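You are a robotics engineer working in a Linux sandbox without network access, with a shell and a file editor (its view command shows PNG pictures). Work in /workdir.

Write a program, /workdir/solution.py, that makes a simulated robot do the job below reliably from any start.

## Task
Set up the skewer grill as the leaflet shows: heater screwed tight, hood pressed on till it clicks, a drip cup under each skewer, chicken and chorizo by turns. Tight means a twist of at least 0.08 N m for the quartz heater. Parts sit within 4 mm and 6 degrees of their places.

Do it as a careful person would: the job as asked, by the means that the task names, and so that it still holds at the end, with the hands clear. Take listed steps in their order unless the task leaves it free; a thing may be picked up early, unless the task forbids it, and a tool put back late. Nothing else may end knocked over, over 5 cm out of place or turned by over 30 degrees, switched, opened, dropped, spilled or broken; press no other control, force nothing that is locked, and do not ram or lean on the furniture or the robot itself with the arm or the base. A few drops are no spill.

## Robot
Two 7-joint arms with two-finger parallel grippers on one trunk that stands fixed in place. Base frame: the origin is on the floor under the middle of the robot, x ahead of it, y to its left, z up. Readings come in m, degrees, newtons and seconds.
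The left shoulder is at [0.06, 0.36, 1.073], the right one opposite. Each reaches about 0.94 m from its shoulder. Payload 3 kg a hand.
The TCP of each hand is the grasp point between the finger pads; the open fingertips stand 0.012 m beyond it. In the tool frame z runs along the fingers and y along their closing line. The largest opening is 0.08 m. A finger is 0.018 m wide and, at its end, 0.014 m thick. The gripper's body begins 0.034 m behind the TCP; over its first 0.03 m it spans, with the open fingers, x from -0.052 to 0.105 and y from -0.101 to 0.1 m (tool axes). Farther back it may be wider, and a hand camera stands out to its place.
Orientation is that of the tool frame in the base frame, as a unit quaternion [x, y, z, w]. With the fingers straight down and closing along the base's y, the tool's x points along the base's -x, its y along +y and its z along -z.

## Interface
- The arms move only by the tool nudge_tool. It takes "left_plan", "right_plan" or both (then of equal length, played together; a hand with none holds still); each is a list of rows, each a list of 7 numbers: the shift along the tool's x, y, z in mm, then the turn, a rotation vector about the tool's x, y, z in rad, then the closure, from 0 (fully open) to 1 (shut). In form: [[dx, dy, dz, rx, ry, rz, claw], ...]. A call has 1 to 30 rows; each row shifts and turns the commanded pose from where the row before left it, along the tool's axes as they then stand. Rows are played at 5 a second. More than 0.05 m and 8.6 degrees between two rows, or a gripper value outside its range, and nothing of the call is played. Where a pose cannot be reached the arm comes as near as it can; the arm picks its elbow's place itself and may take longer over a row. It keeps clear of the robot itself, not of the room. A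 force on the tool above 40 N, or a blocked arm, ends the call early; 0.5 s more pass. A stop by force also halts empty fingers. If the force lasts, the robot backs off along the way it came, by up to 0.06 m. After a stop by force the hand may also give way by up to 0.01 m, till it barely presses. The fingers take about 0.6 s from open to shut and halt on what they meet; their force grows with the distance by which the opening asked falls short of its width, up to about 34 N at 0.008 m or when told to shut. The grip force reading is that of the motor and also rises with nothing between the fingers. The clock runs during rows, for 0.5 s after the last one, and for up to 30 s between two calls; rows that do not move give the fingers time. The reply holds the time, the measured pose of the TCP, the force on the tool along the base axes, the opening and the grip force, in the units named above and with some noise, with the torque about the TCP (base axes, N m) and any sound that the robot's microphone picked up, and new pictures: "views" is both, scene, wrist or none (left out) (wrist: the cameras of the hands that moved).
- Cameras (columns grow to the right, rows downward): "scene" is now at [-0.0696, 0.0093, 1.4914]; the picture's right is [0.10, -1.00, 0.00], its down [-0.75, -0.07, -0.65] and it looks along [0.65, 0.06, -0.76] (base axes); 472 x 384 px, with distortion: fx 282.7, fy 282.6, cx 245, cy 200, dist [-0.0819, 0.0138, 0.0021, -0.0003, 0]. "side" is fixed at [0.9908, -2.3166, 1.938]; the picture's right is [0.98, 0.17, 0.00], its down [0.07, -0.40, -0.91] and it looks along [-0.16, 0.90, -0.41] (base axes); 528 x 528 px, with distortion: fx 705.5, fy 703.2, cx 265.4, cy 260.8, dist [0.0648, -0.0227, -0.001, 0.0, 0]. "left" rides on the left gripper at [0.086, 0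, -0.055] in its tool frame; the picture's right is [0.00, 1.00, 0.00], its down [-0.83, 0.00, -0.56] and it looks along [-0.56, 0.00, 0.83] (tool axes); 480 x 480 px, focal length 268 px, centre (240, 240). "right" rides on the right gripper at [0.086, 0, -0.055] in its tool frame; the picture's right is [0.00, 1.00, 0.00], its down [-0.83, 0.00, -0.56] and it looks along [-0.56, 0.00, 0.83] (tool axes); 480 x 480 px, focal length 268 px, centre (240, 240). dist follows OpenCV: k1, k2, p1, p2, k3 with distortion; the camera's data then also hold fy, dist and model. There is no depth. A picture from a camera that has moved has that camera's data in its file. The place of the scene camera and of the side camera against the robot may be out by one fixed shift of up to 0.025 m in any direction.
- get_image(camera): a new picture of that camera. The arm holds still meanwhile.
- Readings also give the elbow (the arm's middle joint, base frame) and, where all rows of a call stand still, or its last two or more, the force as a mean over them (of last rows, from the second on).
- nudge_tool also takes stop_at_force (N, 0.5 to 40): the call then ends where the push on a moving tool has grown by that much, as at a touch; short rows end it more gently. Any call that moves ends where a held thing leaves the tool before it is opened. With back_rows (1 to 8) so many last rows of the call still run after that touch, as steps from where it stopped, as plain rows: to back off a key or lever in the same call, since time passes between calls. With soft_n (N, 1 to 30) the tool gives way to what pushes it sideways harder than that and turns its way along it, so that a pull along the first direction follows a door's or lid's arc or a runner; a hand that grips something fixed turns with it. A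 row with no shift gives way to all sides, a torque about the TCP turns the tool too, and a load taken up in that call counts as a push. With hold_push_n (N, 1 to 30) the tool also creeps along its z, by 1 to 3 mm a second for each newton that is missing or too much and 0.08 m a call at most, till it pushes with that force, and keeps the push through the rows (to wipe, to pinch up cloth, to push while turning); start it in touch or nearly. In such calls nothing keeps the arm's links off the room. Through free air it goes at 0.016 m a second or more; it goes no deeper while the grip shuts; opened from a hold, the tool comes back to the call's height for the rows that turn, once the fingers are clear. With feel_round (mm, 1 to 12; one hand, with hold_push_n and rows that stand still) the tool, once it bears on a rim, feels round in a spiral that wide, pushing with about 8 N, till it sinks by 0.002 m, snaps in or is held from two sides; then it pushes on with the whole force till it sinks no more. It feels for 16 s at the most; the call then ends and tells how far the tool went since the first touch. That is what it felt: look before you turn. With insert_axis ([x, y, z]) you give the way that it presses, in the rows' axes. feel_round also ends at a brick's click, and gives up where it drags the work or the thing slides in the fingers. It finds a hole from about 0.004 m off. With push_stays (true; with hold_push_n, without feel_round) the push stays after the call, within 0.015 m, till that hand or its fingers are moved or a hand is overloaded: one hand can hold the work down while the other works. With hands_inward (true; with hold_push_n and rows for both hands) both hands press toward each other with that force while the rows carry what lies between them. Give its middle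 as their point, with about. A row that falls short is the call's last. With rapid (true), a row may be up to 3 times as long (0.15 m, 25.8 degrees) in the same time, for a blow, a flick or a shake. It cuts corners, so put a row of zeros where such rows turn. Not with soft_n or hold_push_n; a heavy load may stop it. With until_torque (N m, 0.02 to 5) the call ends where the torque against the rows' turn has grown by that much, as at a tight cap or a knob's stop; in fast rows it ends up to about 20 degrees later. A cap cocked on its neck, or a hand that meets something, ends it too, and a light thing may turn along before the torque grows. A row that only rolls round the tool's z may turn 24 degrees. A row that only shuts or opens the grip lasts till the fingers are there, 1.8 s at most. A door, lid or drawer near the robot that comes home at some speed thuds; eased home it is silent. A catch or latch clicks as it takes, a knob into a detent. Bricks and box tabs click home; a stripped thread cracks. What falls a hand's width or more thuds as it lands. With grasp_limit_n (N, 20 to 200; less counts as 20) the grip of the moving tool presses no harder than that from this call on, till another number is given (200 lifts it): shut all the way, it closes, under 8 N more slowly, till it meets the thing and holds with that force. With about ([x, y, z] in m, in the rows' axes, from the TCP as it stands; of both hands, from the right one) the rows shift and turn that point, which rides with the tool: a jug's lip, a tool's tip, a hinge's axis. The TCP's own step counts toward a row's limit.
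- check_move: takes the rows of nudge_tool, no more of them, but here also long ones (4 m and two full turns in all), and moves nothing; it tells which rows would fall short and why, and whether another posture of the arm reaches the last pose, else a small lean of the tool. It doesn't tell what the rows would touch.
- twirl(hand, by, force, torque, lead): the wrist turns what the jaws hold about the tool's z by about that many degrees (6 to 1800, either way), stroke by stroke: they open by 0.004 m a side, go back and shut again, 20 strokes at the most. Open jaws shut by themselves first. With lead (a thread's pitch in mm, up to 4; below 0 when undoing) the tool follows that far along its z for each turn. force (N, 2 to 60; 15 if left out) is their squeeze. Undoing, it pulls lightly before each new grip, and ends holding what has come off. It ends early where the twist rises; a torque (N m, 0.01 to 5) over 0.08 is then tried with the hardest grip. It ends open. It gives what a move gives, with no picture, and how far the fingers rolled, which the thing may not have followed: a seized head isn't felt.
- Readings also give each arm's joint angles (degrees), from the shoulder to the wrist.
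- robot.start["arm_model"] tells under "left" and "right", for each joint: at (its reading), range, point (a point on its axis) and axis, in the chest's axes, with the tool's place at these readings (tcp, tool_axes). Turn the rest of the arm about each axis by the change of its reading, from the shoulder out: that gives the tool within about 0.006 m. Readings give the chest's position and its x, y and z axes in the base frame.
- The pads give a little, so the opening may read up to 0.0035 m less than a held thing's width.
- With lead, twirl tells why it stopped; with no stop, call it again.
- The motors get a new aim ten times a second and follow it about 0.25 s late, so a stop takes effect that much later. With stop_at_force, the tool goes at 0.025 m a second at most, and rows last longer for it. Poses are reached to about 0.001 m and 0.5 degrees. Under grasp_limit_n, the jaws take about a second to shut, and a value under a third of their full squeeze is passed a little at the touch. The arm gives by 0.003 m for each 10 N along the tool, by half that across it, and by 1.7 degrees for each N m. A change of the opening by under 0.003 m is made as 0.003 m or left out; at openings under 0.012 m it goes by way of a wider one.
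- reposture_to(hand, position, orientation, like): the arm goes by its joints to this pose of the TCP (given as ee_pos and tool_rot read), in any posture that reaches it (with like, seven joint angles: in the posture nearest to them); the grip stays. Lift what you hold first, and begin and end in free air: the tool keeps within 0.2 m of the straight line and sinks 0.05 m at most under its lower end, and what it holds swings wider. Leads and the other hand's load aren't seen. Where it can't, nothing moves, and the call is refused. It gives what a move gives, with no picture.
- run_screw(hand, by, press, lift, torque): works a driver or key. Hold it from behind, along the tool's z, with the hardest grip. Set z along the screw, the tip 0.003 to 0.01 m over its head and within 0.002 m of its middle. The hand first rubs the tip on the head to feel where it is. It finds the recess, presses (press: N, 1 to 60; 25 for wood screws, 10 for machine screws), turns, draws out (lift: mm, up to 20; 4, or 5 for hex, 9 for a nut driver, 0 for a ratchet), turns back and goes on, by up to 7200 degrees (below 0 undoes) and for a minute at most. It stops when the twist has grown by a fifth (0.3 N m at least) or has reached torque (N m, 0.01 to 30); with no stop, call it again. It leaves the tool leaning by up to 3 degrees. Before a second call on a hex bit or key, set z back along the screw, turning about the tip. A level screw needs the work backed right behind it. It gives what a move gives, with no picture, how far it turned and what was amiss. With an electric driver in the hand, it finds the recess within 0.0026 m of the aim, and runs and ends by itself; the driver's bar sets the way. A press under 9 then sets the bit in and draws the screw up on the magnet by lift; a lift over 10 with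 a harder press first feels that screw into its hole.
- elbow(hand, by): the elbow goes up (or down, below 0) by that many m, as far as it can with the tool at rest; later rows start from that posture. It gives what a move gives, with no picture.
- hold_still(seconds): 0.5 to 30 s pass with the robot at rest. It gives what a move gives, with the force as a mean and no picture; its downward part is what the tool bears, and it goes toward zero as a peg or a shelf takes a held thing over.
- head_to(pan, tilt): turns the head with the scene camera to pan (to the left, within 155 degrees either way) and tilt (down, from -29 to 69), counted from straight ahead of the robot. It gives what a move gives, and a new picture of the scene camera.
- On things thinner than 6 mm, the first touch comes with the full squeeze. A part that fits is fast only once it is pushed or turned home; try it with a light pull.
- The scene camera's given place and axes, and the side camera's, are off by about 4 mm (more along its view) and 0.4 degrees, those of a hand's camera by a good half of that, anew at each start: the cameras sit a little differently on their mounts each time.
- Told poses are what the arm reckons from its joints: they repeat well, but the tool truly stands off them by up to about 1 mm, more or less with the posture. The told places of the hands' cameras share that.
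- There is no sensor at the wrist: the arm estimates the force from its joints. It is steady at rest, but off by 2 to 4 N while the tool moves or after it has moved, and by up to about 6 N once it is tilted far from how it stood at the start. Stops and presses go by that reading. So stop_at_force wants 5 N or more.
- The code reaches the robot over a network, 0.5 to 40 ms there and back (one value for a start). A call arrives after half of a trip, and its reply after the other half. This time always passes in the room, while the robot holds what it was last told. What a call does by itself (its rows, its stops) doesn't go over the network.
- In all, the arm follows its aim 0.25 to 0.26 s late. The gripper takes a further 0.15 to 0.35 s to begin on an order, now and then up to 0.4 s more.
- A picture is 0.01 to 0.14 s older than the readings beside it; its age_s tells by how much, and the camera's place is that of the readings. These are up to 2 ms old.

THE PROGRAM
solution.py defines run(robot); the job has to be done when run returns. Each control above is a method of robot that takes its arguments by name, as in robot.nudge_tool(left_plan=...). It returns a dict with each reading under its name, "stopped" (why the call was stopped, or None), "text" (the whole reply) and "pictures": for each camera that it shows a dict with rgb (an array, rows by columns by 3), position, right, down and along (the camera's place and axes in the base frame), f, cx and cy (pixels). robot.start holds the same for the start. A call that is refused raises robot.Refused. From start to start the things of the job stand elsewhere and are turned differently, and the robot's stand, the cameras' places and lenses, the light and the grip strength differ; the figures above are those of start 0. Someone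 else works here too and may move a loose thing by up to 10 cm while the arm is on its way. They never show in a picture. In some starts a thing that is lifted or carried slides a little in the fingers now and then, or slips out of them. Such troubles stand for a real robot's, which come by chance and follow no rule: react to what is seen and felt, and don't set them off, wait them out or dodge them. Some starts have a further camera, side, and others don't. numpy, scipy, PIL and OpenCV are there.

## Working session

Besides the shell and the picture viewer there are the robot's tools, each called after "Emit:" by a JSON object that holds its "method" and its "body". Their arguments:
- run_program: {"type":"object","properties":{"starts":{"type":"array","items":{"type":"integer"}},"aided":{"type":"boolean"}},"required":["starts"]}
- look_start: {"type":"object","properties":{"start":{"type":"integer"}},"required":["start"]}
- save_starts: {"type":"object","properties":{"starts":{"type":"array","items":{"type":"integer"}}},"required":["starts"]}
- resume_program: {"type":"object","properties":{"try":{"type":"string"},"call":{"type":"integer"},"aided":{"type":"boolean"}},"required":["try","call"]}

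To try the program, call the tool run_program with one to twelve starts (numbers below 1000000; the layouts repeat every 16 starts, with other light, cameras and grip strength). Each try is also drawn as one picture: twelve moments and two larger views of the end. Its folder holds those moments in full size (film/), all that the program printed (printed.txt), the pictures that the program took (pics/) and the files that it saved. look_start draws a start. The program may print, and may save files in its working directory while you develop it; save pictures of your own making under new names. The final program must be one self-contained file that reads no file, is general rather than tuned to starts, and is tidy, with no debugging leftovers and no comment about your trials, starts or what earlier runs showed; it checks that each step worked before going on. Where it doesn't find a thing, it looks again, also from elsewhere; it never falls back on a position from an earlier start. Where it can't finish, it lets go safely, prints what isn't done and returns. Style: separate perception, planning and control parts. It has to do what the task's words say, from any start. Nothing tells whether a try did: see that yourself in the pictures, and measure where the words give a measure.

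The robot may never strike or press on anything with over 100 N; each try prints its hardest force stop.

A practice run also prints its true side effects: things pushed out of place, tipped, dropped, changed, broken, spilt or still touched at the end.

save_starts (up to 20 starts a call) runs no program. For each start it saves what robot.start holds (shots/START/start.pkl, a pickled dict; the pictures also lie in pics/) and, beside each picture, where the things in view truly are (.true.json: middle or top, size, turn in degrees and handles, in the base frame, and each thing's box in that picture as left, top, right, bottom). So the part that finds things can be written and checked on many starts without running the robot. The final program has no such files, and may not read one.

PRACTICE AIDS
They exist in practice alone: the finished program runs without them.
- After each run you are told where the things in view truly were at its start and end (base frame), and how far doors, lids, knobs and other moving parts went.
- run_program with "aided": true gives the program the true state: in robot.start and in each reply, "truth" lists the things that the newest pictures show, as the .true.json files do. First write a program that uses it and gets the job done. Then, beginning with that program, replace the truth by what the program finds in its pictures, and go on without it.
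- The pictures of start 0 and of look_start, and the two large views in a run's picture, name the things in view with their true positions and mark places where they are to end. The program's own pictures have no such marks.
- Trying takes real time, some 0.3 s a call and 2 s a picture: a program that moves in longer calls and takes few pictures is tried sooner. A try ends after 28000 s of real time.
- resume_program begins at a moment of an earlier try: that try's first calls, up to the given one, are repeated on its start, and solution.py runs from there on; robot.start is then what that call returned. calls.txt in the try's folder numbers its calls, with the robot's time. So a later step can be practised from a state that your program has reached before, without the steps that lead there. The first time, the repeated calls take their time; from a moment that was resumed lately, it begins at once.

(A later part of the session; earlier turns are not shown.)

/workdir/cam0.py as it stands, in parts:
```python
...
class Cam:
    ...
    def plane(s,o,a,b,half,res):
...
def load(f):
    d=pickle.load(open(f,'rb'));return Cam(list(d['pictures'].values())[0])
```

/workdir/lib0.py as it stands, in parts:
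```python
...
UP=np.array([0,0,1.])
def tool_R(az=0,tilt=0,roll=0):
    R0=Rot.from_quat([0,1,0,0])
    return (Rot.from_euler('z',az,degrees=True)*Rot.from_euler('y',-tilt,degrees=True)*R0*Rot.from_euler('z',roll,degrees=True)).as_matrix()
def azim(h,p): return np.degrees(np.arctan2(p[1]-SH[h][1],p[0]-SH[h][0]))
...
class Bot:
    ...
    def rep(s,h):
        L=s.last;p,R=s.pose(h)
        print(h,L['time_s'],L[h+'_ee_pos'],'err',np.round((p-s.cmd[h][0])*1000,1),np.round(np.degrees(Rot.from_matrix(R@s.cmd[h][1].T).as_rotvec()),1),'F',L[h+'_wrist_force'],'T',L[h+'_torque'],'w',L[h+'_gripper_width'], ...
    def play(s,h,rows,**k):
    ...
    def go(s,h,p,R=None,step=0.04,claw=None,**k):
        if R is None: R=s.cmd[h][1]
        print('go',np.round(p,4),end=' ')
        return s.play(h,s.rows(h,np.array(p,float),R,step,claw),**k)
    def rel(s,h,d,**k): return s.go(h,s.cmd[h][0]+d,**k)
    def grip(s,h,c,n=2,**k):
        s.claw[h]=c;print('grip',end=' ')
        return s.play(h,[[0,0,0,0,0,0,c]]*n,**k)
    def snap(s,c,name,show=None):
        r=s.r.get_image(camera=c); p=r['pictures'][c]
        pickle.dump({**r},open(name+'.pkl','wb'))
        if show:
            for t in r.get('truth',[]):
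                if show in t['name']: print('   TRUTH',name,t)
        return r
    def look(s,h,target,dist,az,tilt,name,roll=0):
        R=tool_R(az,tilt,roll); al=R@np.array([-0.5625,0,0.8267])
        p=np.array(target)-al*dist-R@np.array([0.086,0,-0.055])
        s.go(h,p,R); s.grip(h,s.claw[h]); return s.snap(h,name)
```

View /workdir/v/a.png

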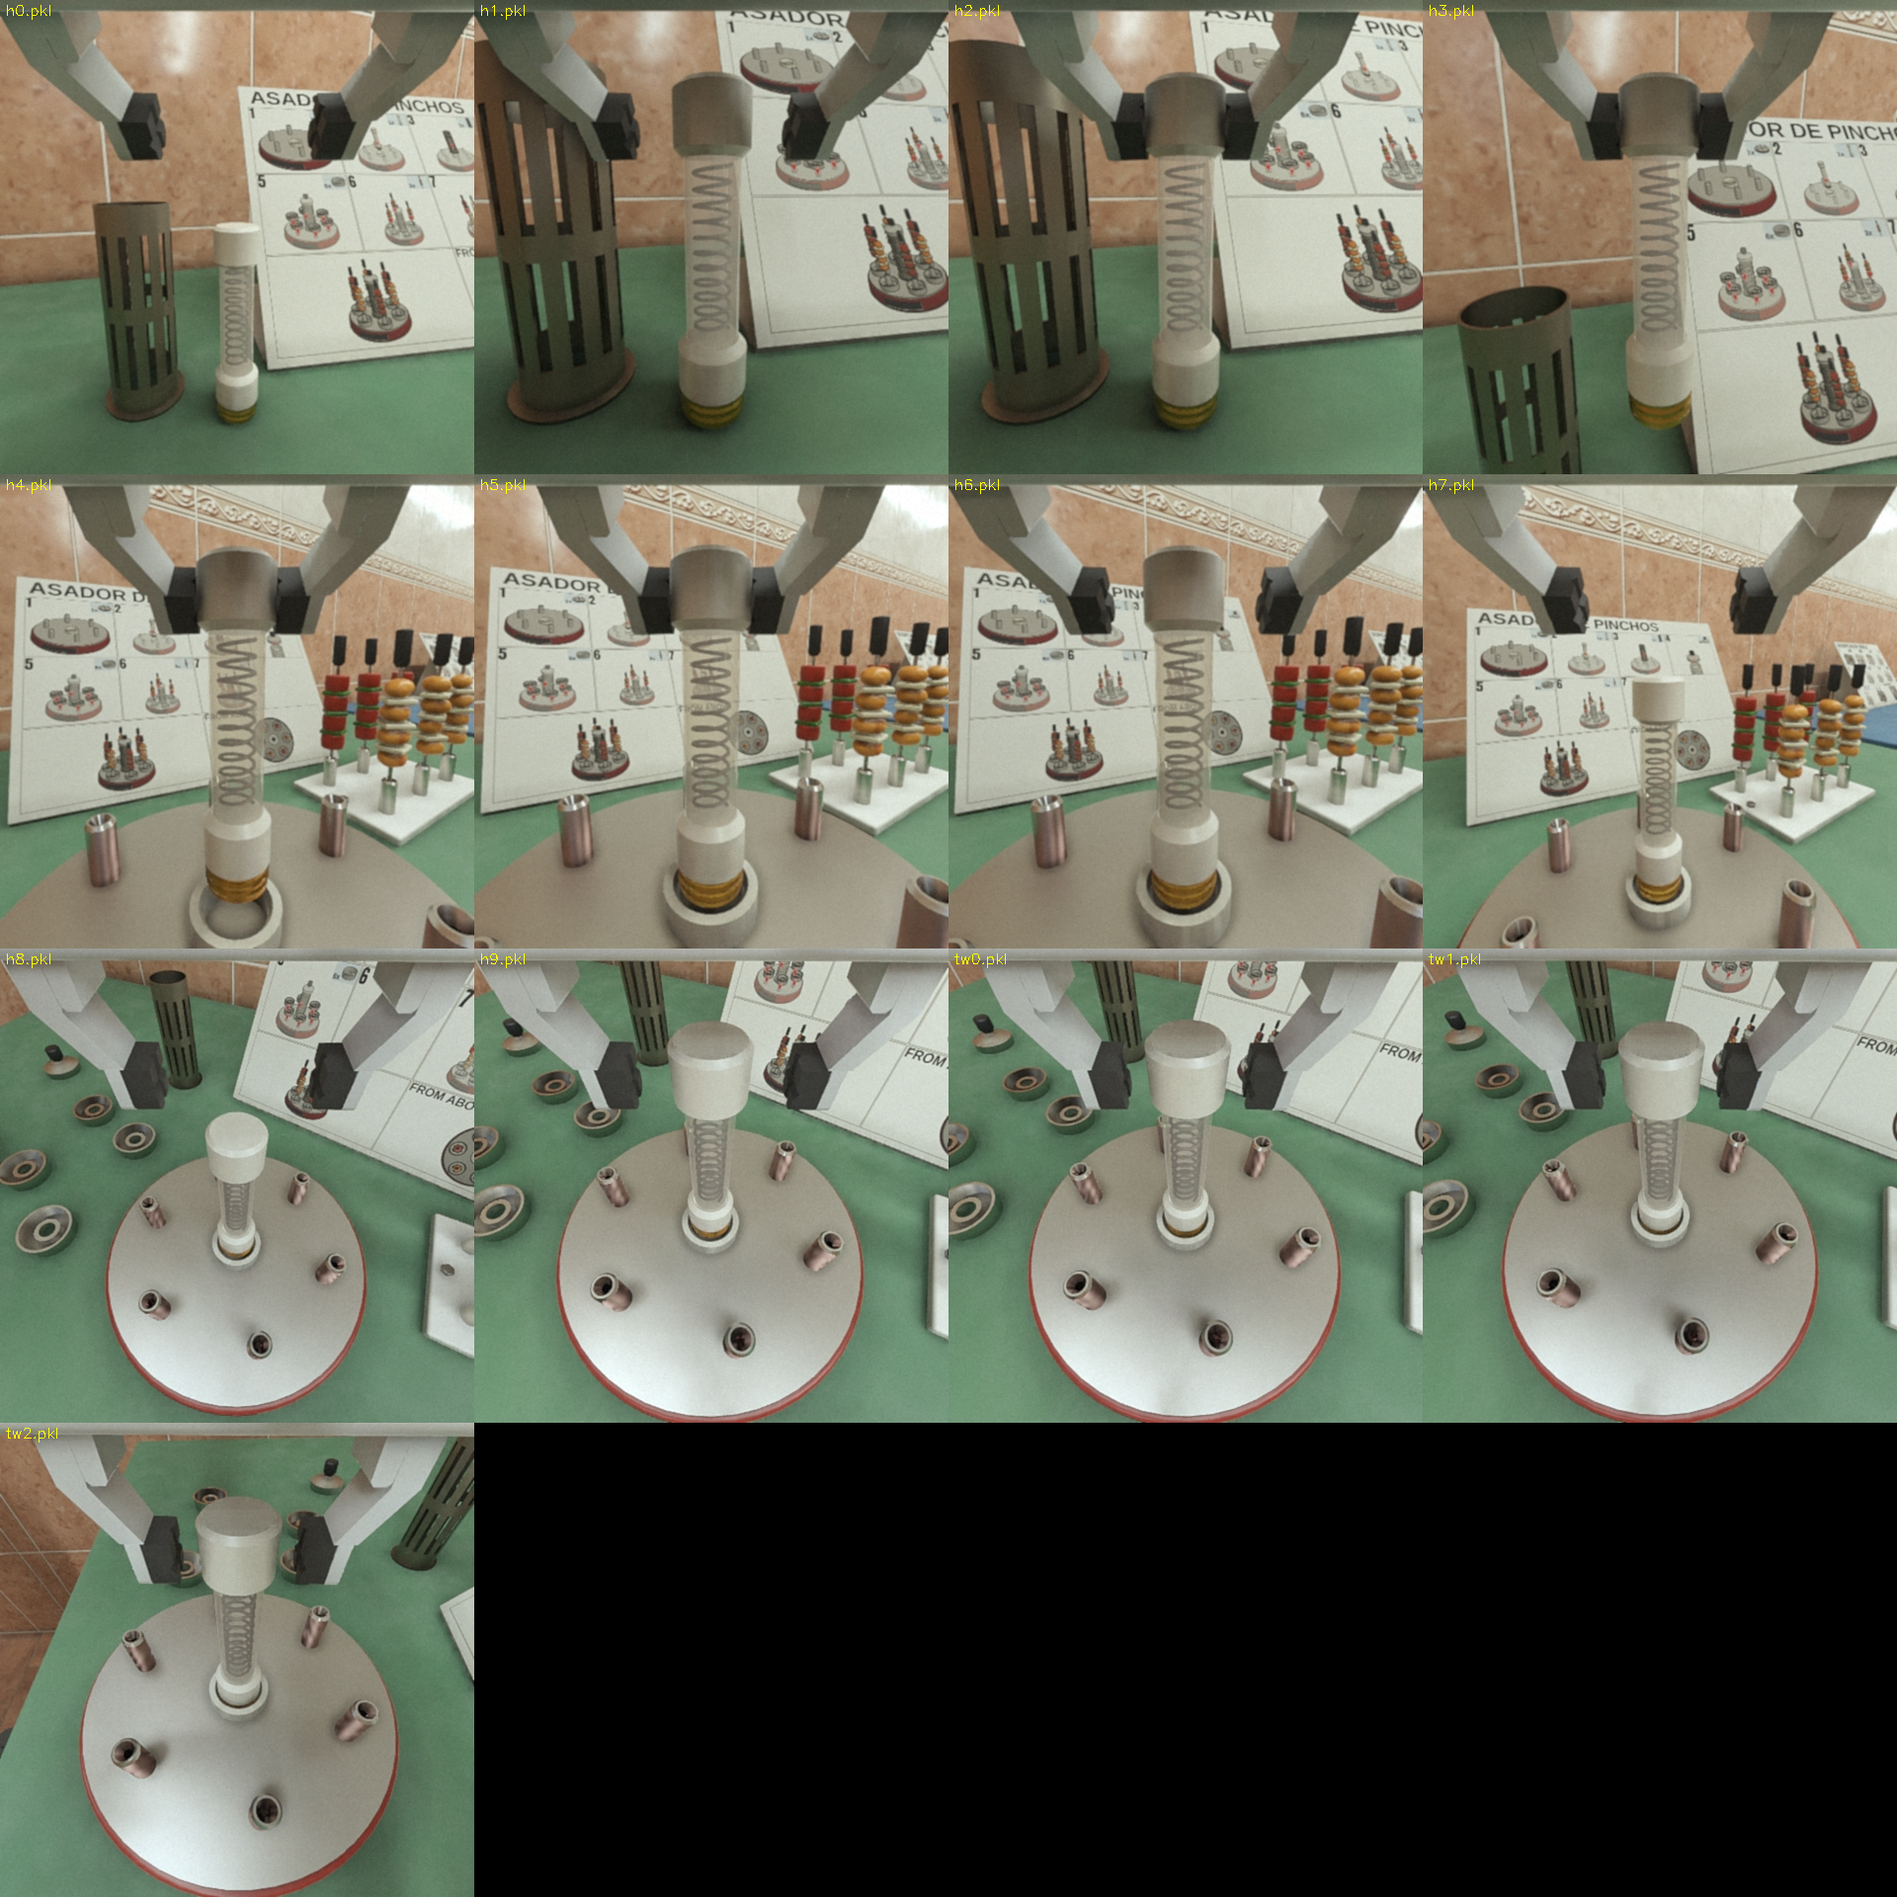

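```bash
cd /workdir; cat lib0.py > solution.py; cat >> solution.py <<'E'
def run(robot):
    b=Bot(robot)
    b.go('left',[0.55,0.2,1.0],tool_R(0,0))
    b.go('right',[0.55,-0.3,1.15],tool_R())
    b.look('right',[0.55,0.2,1.08],0.36,90,55.8,'g0')
    b.go('left',[0.55,0.2,1.0],tool_R(0,0,-90));b.grip('left',0);b.snap('right','g1')
    b.grip('left',0.6);b.snap('right','g2')
    b.go('left',[0.55,0.2,1.0],tool_R(0,0,-180));b.grip('left',0.3);b.snap('right','g3')
    b.go('left',[0.55,0.2,1.06],tool_R(0,0,0));
    b.go('left',[0.55,0.2,1.06],tool_R(-90,70,0));b.grip('left',0.3);b.snap('right','g4')
    b.go('left',[0.55,0.2,1.06],tool_R(0,0,90));b.grip('left',0.3);b.snap('right','g5')
    b.go('left',[0.55,0.04,1.07],tool_R(0,0,90));b.grip('left',0.3);b.snap('right','g6')
    b.go('left',[0.55,0.12,1.07],tool_R(0,0,90));b.go('left',[0.55,0.1,1.07],tool_R(0,0,0));b.grip('left',0.3);b.snap('right','g7')
E
```

```text
(no output)
```

Emit:
{"method": "run_program", "body": {"starts": [0]}}

```text
start 0: the program ran to its end; ended at 41 s after 27 calls; force stops 0; side effects: none; picture: runs/005_start0/film.png
truly, at the start (base frame, m): red grill base middle [0.712, -0.048, 0.779], turned -83.0 degrees; slotted heater guard middle [0.951, 0.162, 0.81], turned -89.0 degrees; drip cup middle [0.655, 0.143, 0.748], turned -70.0 degrees; chicken skewer middle [0.755, -0.251, 0.84], turned 148.0 degrees; drip cup middle [0.7, 0.23, 0.748], turned -76.0 degrees; chorizo skewer middle [0.824, -0.251, 0.84], turned -59.0 degrees; drip cup middle [0.586, 0.228, 0.748], turned -112.0 degrees; chicken skewer middle [0.754, -0.322, 0.84], turned 27.0 degrees; drip cup middle [0.798, 0.141, 0.748], turned -105.0 degrees; chorizo skewer middle [0.826, -0.319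, 0.84], turned -163.0 degrees; drip cup middle [0.82, 0.231, 0.748], turned -89.0 degrees; chicken skewer middle [0.755, -0.39, 0.84], turned -23.0 degrees; drip cup middle [0.685, 0.309, 0.748], turned -84.0 degrees; chorizo skewer middle [0.823, -0.389, 0.84], turned -103.0 degrees; quartz heater middle [0.914, 0.103, 0.804], turned -94.0 degrees; guard hood middle [0.882, 0.36, 0.76], turned -51.0 degrees
truly, at the end (base frame, m): red grill base middle [0.712, -0.048, 0.779], turned -83.0 degrees; slotted heater guard middle [0.951, 0.162, 0.81], turned -89.0 degrees; drip cup middle [0.655, 0.143, 0.748], turned -70.0 degrees; chicken skewer middle [0.755, -0.251, 0.84], turned 148.0 degrees; drip cup middle [0.7, 0.23, 0.748], turned -76.0 degrees; chorizo skewer middle [0.824, -0.251, 0.84], turned -59.0 degrees; drip cup middle [0.586, 0.228, 0.748], turned -112.0 degrees; chicken skewer middle [0.754, -0.322, 0.84], turned 27.0 degrees; drip cup middle [0.798, 0.141, 0.748], turned -105.0 degrees; chorizo skewer middle [0.826, -0.319, 0.84], turned -163.0 degrees; drip cup middle [0.82, 0.231, 0.748], turned -89.0 degrees; chicken skewer middle [0.755, -0.39, 0.84], turned -23.0 degrees; drip cup middle [0.685, 0.309, 0.748], turned -84.0 degrees; chorizo skewer middle [0.823, -0.389, 0.84], turned -103.0 degrees; quartz heater middle [0.914, 0.103, 0.804], turned -94.0 degrees; guard hood middle [0.882, 0.36, 0.76], turned -51.0 degrees
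.03, -0.01, 0.01] w 0.0561 0.1 [-88.9, -98.3, 68.9, 123.3, 85.6, 112.2, 118.6] None {'left_mean force': [0.33, 1.8, 0.58], 'right_mean force': [0.72, -1.22, 1.67]}
go [0.55 0.2  1.06] left 25.6 [0.5499, 0.2011, 1.0597] err [-0.1  1.1 -0.3] [  0.    0.3 -29.8] F [0.5, -0.5, -0.6] T [0.11, 0.05, -0.09] w 0.0561 0.1 [-79.0, -61.6, 75.0, 120.8, 58.1, 87.5, -52.6] None {}
go [0.55 0.2  1.06] left 29.3 [0.5499, 0.2018, 1.0604] err [-0.1  1.8  0.4] [ -0.4  -0.  -29.6] F [0.2, -3.8, -1.4] T [0.1, 0.23, -0.11] w 0.0561 0.0 [-128.6, -31.0, 116.2, 108.7, 70.6, 120.7, -144.9] None {}
grip left 30.2 [0.5497, 0.2014, 1.0603] err [-0.3  1.4  0.3] [ -0.3   0.1 -29.5] F [0.2, -3.3, -1.8] T [0.03, 0.27, -0.09] w 0.0561 0.0 [-128.5, -31.0, 116.2, 108.8, 70.6, 120.6, -144.7] None {'left_mean force': [0.12, -3.45, -1.62], 'right_mean force': [0.06, -1.06, 0.85]}
go [0.55 0.2  1.06] left 32.9 [0.5496, 0.2012, 1.0608] err [-0.4  1.2  0.8] [ -0.1   0.1 -29.7] F [1.9, -0.2, -0.2] T [0.25, 0.24, 0.04] w 0.0561 0.1 [-73.2, -44.9, 77.5, 122.7, 45.5, 75.3, -134.9] None {}
grip left 33.8 [0.5496, 0.2011, 1.0607] err [-0.4  1.1  0.7] [ -0.2  -0.  -29.7] F [1.9, -0.3, -0.3] T [0.26, 0.23, 0.04] w 0.0561 0.1 [-73.3, -44.9, 77.6, 122.6, 45.6, 75.4, -134.9] None {'left_mean force': [2.02, -0.42, -0.34], 'right_mean force': [-0.06, -1.21, 0.88]}
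go [0.55 0.04 1.07] left 35.3 [0.4701, 0.0622, 1.0707] err [-79.9  22.2   0.7] [  0.    0.  -29.7] F [1.0, 0.6, -1.6] T [0.01, 0.17, -0.14] w 0.0561 0.1 [-55.8, -51.9, 74.5, 122.6, 50.2, 81.0, -120.3] None {}
grip left 36.2 [0.4703, 0.0626, 1.0705] err [-79.7  22.6   0.5] [ -0.2  -0.  -29.7] F [1.0, 0.3, -1.6] T [0.05, 0.16, -0.14] w 0.0561 0.1 [-55.9, -51.8, 74.5, 122.6, 50.2, 81.1, -120.5] None {'left_mean force': [1.04, 0.3, -1.67], 'right_mean force': [-0.04, -1.06, 1.27]}
go [0.55 0.12 1.07] left 37.2 [0.5099, 0.1322, 1.0707] err [-40.1  12.2   0.7] [ -0.4   0.1 -29.9] F [0.8, -0.5, 0.3] T [0.18, 0.0, 0.08] w 0.0561 0.0 [-63.4, -48.6, 74.5, 123.3, 47.8, 79.0, -128.2] None {}
go [0.55 0.1  1.07] left 40.3 [0.5003, 0.1145, 1.0702] err [-49.7  14.5   0.2] [  0.    0.  -29.8] F [0.8, 0.3, -0.6] T [0.05, 0.2, -0.02] w 0.0561 0.0 [-67.4, -65.6, 71.8, 121.8, 60.0, 91.3, -43.4] None {}
grip left 41.2 [0.5002, 0.1143, 1.0701] err [-49.8  14.3   0.1] [ -0.1   0.  -29.9] F [0.8, 0.3, -0.7] T [0.06, 0.21, -0.03] w 0.0561 0.3 [-67.4, -65.6, 71.8, 121.9, 60.0, 91.3, -43.4] None {'left_mean force': [0.93, 0.19, -0.73], 'right_mean force': [0.11, -0.47, 1.38]}
```

```bash
cd /workdir; R=$(ls -d runs/* | tail -1); cat > t.py <<E
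from cam0 import *
R='$R/'
ims=[]
for i in (0,1,2,3,4,5,6,7):
    d=pickle.load(open(R+f'g{i}.pkl','rb'));c=load(R+f'g{i}.pkl');p=np.array(d['left_ee_pos'])
    if i<6: ims.append(c.plane(p+[0,0,0.1 if i!=4 else 0],[1,0,0],[0,0,-1],(0.16,0.16),0.0005))
    else: ims.append(c.plane(p+[0,0,0.0],[1,0,0],[0,0,-1],(0.12,0.08),0.00025))
cv2.imwrite('v/a.png',np.vstack([np.hstack(ims[:3]),np.hstack(ims[3:6]),np.hstack(ims[6:])]))
E
python3 t.py
```

```text
Traceback (most recent call last):
  File "/workdir/t.py", line 5, in <module>
    d=pickle.load(open(R+f'g{i}.pkl','rb'));c=load(R+f'g{i}.pkl');p=np.array(d['left_ee_pos'])
                                                                             ~^^^^^^^^^^^^^^^
KeyError: 'left_ee_pos'
```

View /workdir/v/a.png

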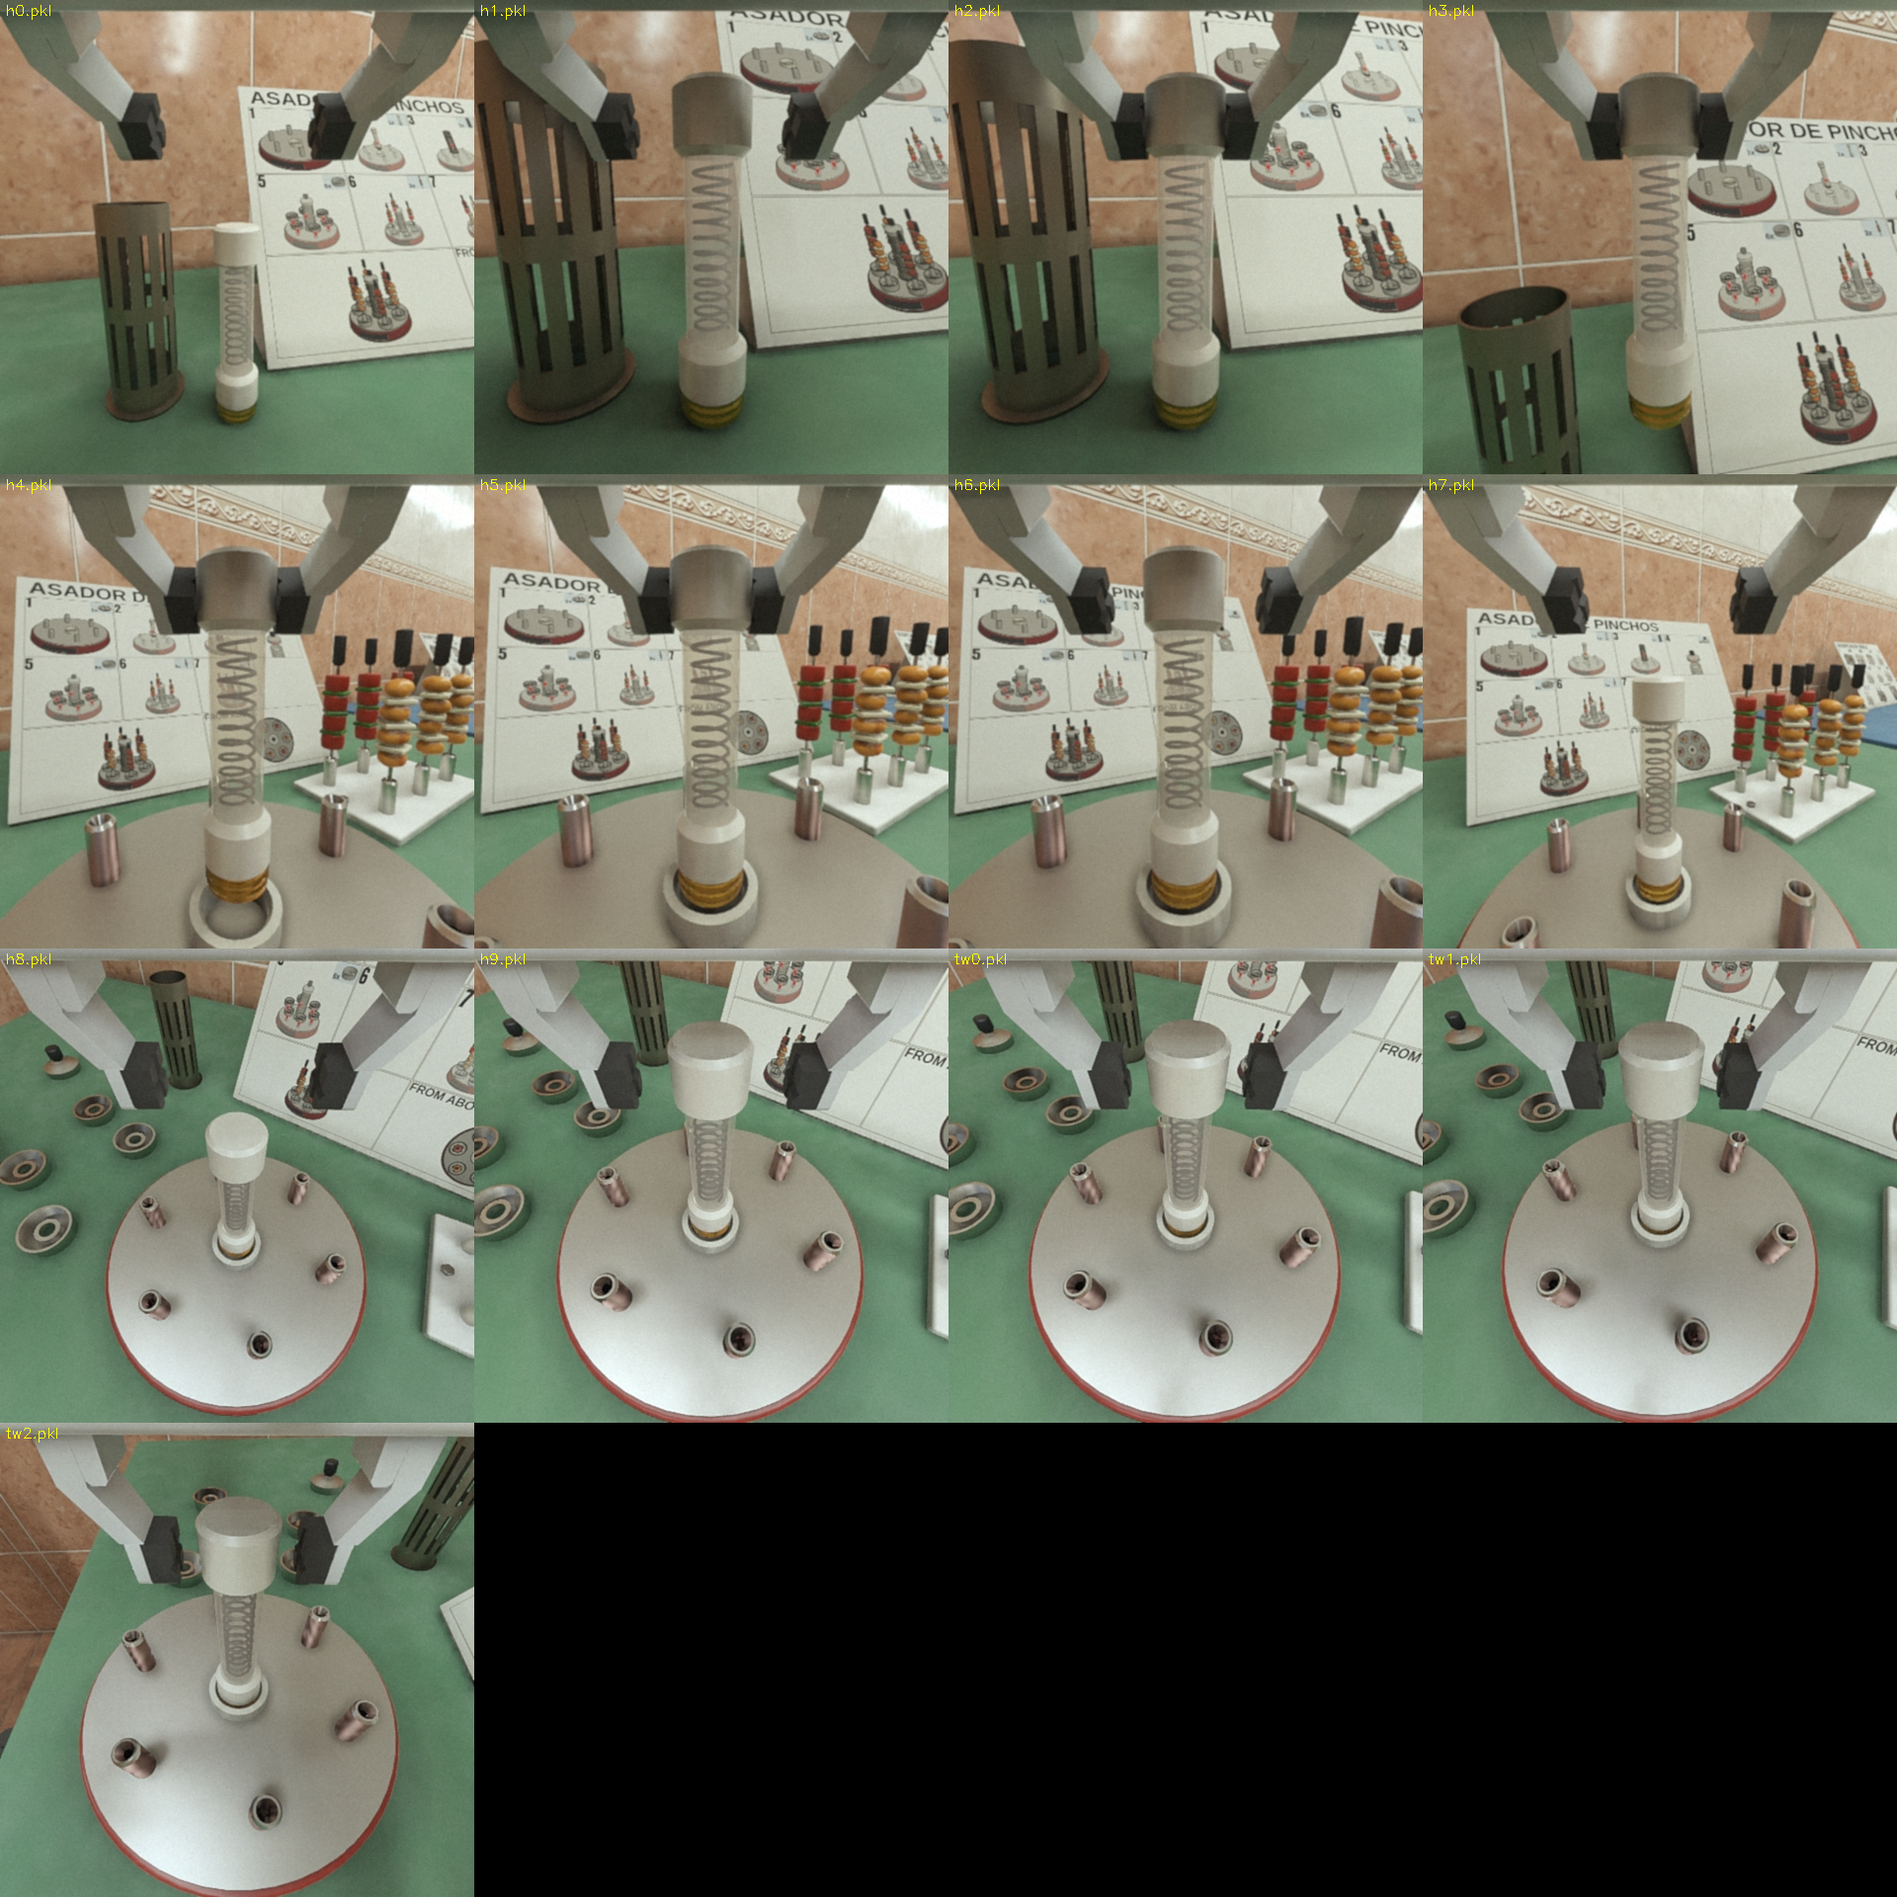

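```bash
cd /workdir; R=$(ls -d runs/* | tail -1); head -12 $R/printed.txt | cut -c1-420; sed -i "s/pickle.dump({\*\*r}/pickle.dump({**s.last,**r}/; s/if k not in s.r.start and 'allow' not in k/if k not in s.r.start and 'allow' not in k and 'mean' not in k and 'stopped' not in k/" lib0.py; cat > t.py <<E
from cam0 import *
R='$R/'
ims=[]
for i in (0,1,2,3):
    c=load(R+f'g{i}.pkl');p=np.array([0.55,0.2,1.0])
    ims.append(c.plane(p+[0,0,0.1],[1,0,0],[0,0,-1],(0.16,0.16),0.00035))
cv2.imwrite('v/a.png',np.vstack([np.hstack(ims[:2]),np.hstack(ims[2:])]))
E
python3 t.py
```

```text
go [0.55 0.2  1.  ] left 1.1 [0.55, 0.2005, 0.9996] err [ 0.   0.5 -0.4] [ 0.  -0.2  0. ] F [-0.4, -0.2, -0.6] T [0.07, -0.01, 0.03] w 0.0799 0.1 [10.3, -0.6, 7.8, 130.5, 0.0, 49.9, 18.0] None {}
go [ 0.55 -0.3   1.15] right 3.6 [0.5499, -0.2997, 1.1501] err [-0.1  0.3  0.1] [-0.2  0.1 -0.1] F [-0.3, -0.1, 0.0] T [-0.13, 0.11, -0.11] w 0.0799 0.0 [-24.4, -13.7, 28.8, 120.0, 6.7, 72.3, 1.7] None {}
go [ 0.55   -0.0661  1.12  ] right 7.2 [0.5496, -0.0663, 1.121] err [-0.4 -0.2  1. ] [ 0.2 -0.2  0.1] F [0.2, -1.6, 0.3] T [0.11, 0.13, -0.06] w 0.0799 0.0 [3.1, -4.1, 15.3, 125.8, 67.9, 59.4, -110.1] None {}
grip right 8.1 [0.5499, -0.0666, 1.1206] err [-0.1 -0.5  0.6] [ 0.2  0.  -0.1] F [0.8, -1.2, 0.4] T [0.05, 0.26, 0.07] w 0.0799 0.0 [3.0, -4.2, 15.3, 125.9, 67.9, 59.4, -110.0] None {'left_mean force': [0.52, -0.32, -0.28], 'right_mean force': [0.82, -1.18, 0.38]}
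go [0.55 0.2  1.  ] left 11.2 [0.55, 0.2, 1.0003] err [0.  0.  0.3] [ 0.3 -0.   0.2] F [1.6, -0.2, 0.5] T [0.2, 0.2, 0.08] w 0.0799 0.0 [9.8, -0.5, 8.3, 130.3, -0.2, 50.3, 108.5] None {}
grip left 12.1 [0.55, 0.2, 1.0003] err [0.  0.  0.3] [ 0.2 -0.   0. ] F [1.7, -0.3, 0.4] T [0.21, 0.2, 0.07] w 0.0799 0.0 [9.8, -0.5, 8.3, 130.3, -0.2, 50.3, 108.2] None {'left_mean force': [1.55, -0.25, 0.35], 'right_mean force': [0.87, -1.18, 0.41]}
grip left 13.4 [0.55, 0.2, 1.0003] err [0.  0.  0.3] [ 0.2 -0.   0. ] F [1.5, -0.3, 0.3] T [0.19, 0.18, 0.08] w 0.032 0.0 [9.8, -0.5, 8.3, 130.3, -0.2, 50.3, 108.2] None {'left_mean force': [1.53, -0.23, 0.37], 'right_mean force': [0.86, -1.18, 0.43]}
go [0.55 0.2  1.  ] left 18.6 [0.5501, 0.201, 1.0003] err [0.1 1.  0.3] [ -0.2   0.  -30. ] F [0.3, 1.9, 0.6] T [-0.04, 0.01, -0.01] w 0.032 0.0 [-88.9, -98.4, 68.9, 123.3, 85.6, 112.3, 118.6] None {'left hand out of reach, approached as far as the arm can': 'row 10 (row 10: joint 2, 7 at its end (1 is at the shoulder); short by 0.001 m and 7.0 degrees)'}
grip left 19.9 [0.55, 0.201, 1.0004] err [0.  1.  0.4] [ -0.2   0.  -30. ] F [0.4, 1.8, 0.4] T [-0.03, -0.01, 0.01] w 0.0561 0.1 [-88.9, -98.3, 68.9, 123.3, 85.6, 112.2, 118.6] None {'left_mean force': [0.33, 1.8, 0.58], 'right_mean force': [0.72, -1.22, 1.67]}
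go [0.55 0.2  1.06] left 25.6 [0.5499, 0.2011, 1.0597] err [-0.1  1.1 -0.3] [  0.    0.3 -29.8] F [0.5, -0.5, -0.6] T [0.11, 0.05, -0.09] w 0.0561 0.1 [-79.0, -61.6, 75.0, 120.8, 58.1, 87.5, -52.6] None {}
go [0.55 0.2  1.06] left 29.3 [0.5499, 0.2018, 1.0604] err [-0.1  1.8  0.4] [ -0.4  -0.  -29.6] F [0.2, -3.8, -1.4] T [0.1, 0.23, -0.11] w 0.0561 0.0 [-128.6, -31.0, 116.2, 108.7, 70.6, 120.7, -144.9] None {}
grip left 30.2 [0.5497, 0.2014, 1.0603] err [-0.3  1.4  0.3] [ -0.3   0.1 -29.5] F [0.2, -3.3, -1.8] T [0.03, 0.27, -0.09] w 0.0561 0.0 [-128.5, -31.0, 116.2, 108.8, 70.6, 120.6, -144.7] None {'left_mean force': [0.12, -3.45, -1.62], 'right_mean force': [0.06, -1.06, 0.85]}
```

View /workdir/v/a.png

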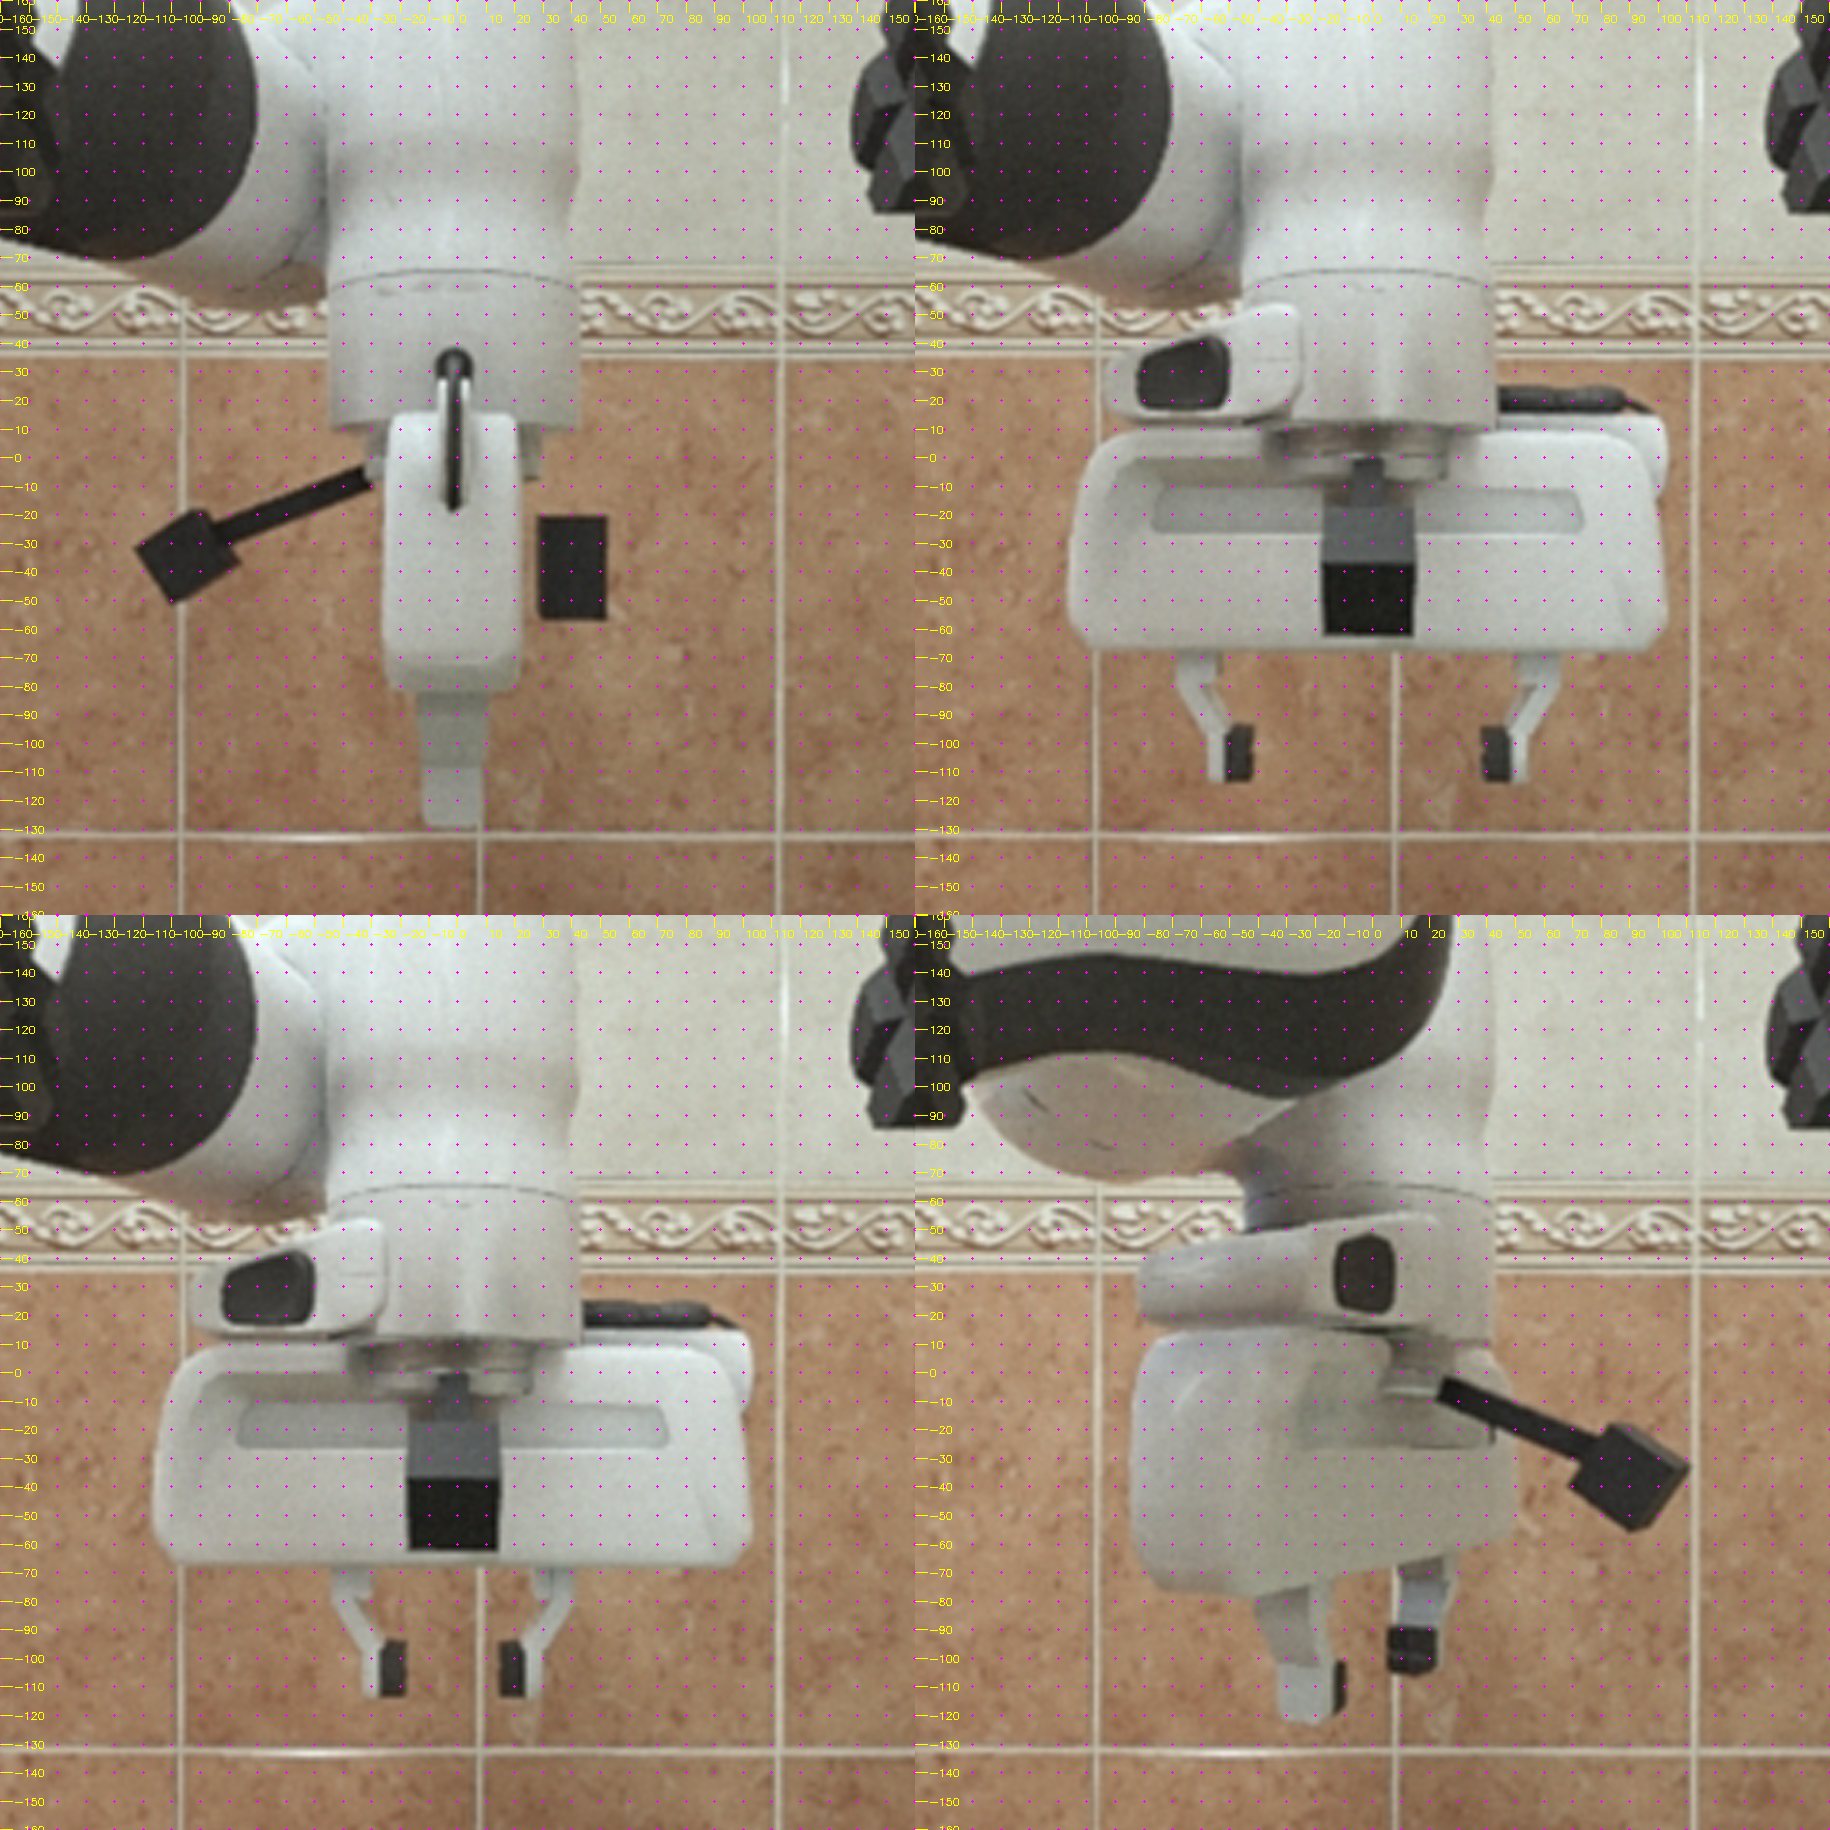

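```bash
cd /workdir; cat lib0.py > solution.py; cat >> solution.py <<'E'
def run(robot):
    b=Bot(robot);b.claw['right']=0.4
    base=np.array([0.712,-0.048]);
    h='right'
    b.rel(h,UP*0.1);b.go(h,[0.55,-0.3,1.1],tool_R())
    h='left'
    p=np.r_[0.951,0.162,0.868];R=tool_R(azim(h,p),50)
    b.go(h,p-R[:,2]*0.08,R,claw=0.1);b.grip(h,0.1);b.snap(h,'g0')
    b.go(h,p,R,step=0.015);b.grip(h,0.1);b.snap(h,'g1')
    b.grip(h,1);b.snap(h,'g2','slotted')
    b.rel(h,UP*0.19,step=0.02);b.snap(h,'g3','slotted')
    q=np.r_[base,1.058];R=tool_R(azim(h,q),50)
    b.go(h,q,R,step=0.025);b.grip(h,1);b.snap(h,'g4','slotted')
    b.rel(h,-UP*0.12,step=0.005,stop_at_force=6);b.snap(h,'g5','slotted')
    b.rel(h,-UP*0.035,step=0.002,stop_at_force=6);b.snap(h,'g6','slotted')
    b.grip(h,0.1)
    b.rel(h,-R[:,2]*0.06,step=0.02);r=b.snap(h,'g7','slotted')
    p=np.r_[0.882,0.36,0.773];R=tool_R(0,20)
    b.go(h,[0.75,0.25,1.0],R)
    b.go(h,p+UP*0.06,R,claw=0.3);b.grip(h,0.3);b.snap(h,'o0')
    b.go(h,p,R,step=0.01,stop_at_force=8);b.grip(h,0.3);b.snap(h,'o1')
    b.grip(h,1);b.snap(h,'o2','hood')
    b.rel(h,UP*0.21,step=0.02);b.snap(h,'o3','hood')
    q=np.r_[base,0.983];R=tool_R(azim(h,q),20)
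    b.go(h,q,R,step=0.025);b.grip(h,1);b.snap(h,'o4','hood')
    b.rel(h,-UP*0.04,step=0.002,stop_at_force=6);b.snap(h,'o5','hood')
    b.rel(h,-UP*0.02,step=0.001,stop_at_force=28);print(b.last['text'][-200:]);b.snap(h,'o6','hood')
    b.rel(h,UP*0.003)
    b.grip(h,0.3)
    b.rel(h,-R[:,2]*0.06,step=0.02);r=b.snap(h,'o7','hood')
    p=np.r_[0.655,0.143,0.756];R=tool_R(-20,15)
    b.go(h,[0.655,0.143,1.0],R)
    b.go(h,p+UP*0.06,R,claw=0.1);b.grip(h,0.1);b.snap(h,'c0')
    b.go(h,p,R,step=0.01,stop_at_force=8);b.grip(h,0.1);b.snap(h,'c1')
    b.grip(h,1,grasp_limit_n=20);b.snap(h,'c2')
    b.rel(h,UP*0.1,step=0.02);b.snap(h,'c3')
    a=np.radians(157);s=base+0.076*np.array([np.cos(a),np.sin(a)])
    b.go(h,np.r_[s,0.856],R,step=0.02);b.rel(h,-UP*0.015);b.grip(h,1);b.snap(h,'c4','cup')
    b.rel(h,-UP*0.05,step=0.002,stop_at_force=6);b.snap(h,'c5','cup')
    b.grip(h,0.2);b.rel(h,UP*0.06,step=0.02);b.snap(h,'c6','cup')
    b.go(h,[0.55,0.3,1.05],tool_R())
    h='right'
    p=np.r_[0.755,-0.251,0.912];R=tool_R(10,20)
    b.go(h,p+UP*0.06,R,claw=0.5);b.grip(h,0.5);b.snap(h,'s0')
    b.go(h,p,R,step=0.01,stop_at_force=8);b.grip(h,0.5);b.snap(h,'s1')
    b.grip(h,1);b.snap(h,'s2')
    b.rel(h,UP*0.09,step=0.01);b.snap(h,'s3','chicken')
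    b.go(h,[0.63,-0.15,1.002],step=0.02)
    b.go(h,np.r_[s,0.99],R,step=0.02);b.grip(h,1);b.snap(h,'s4','chicken')
    b.rel(h,-UP*0.06,step=0.002,stop_at_force=6);b.snap(h,'s5','chicken')
    b.grip(h,0.5);b.rel(h,UP*0.06,step=0.02);b.snap(h,'s6','chicken')
E
```

```text
(no output)
```

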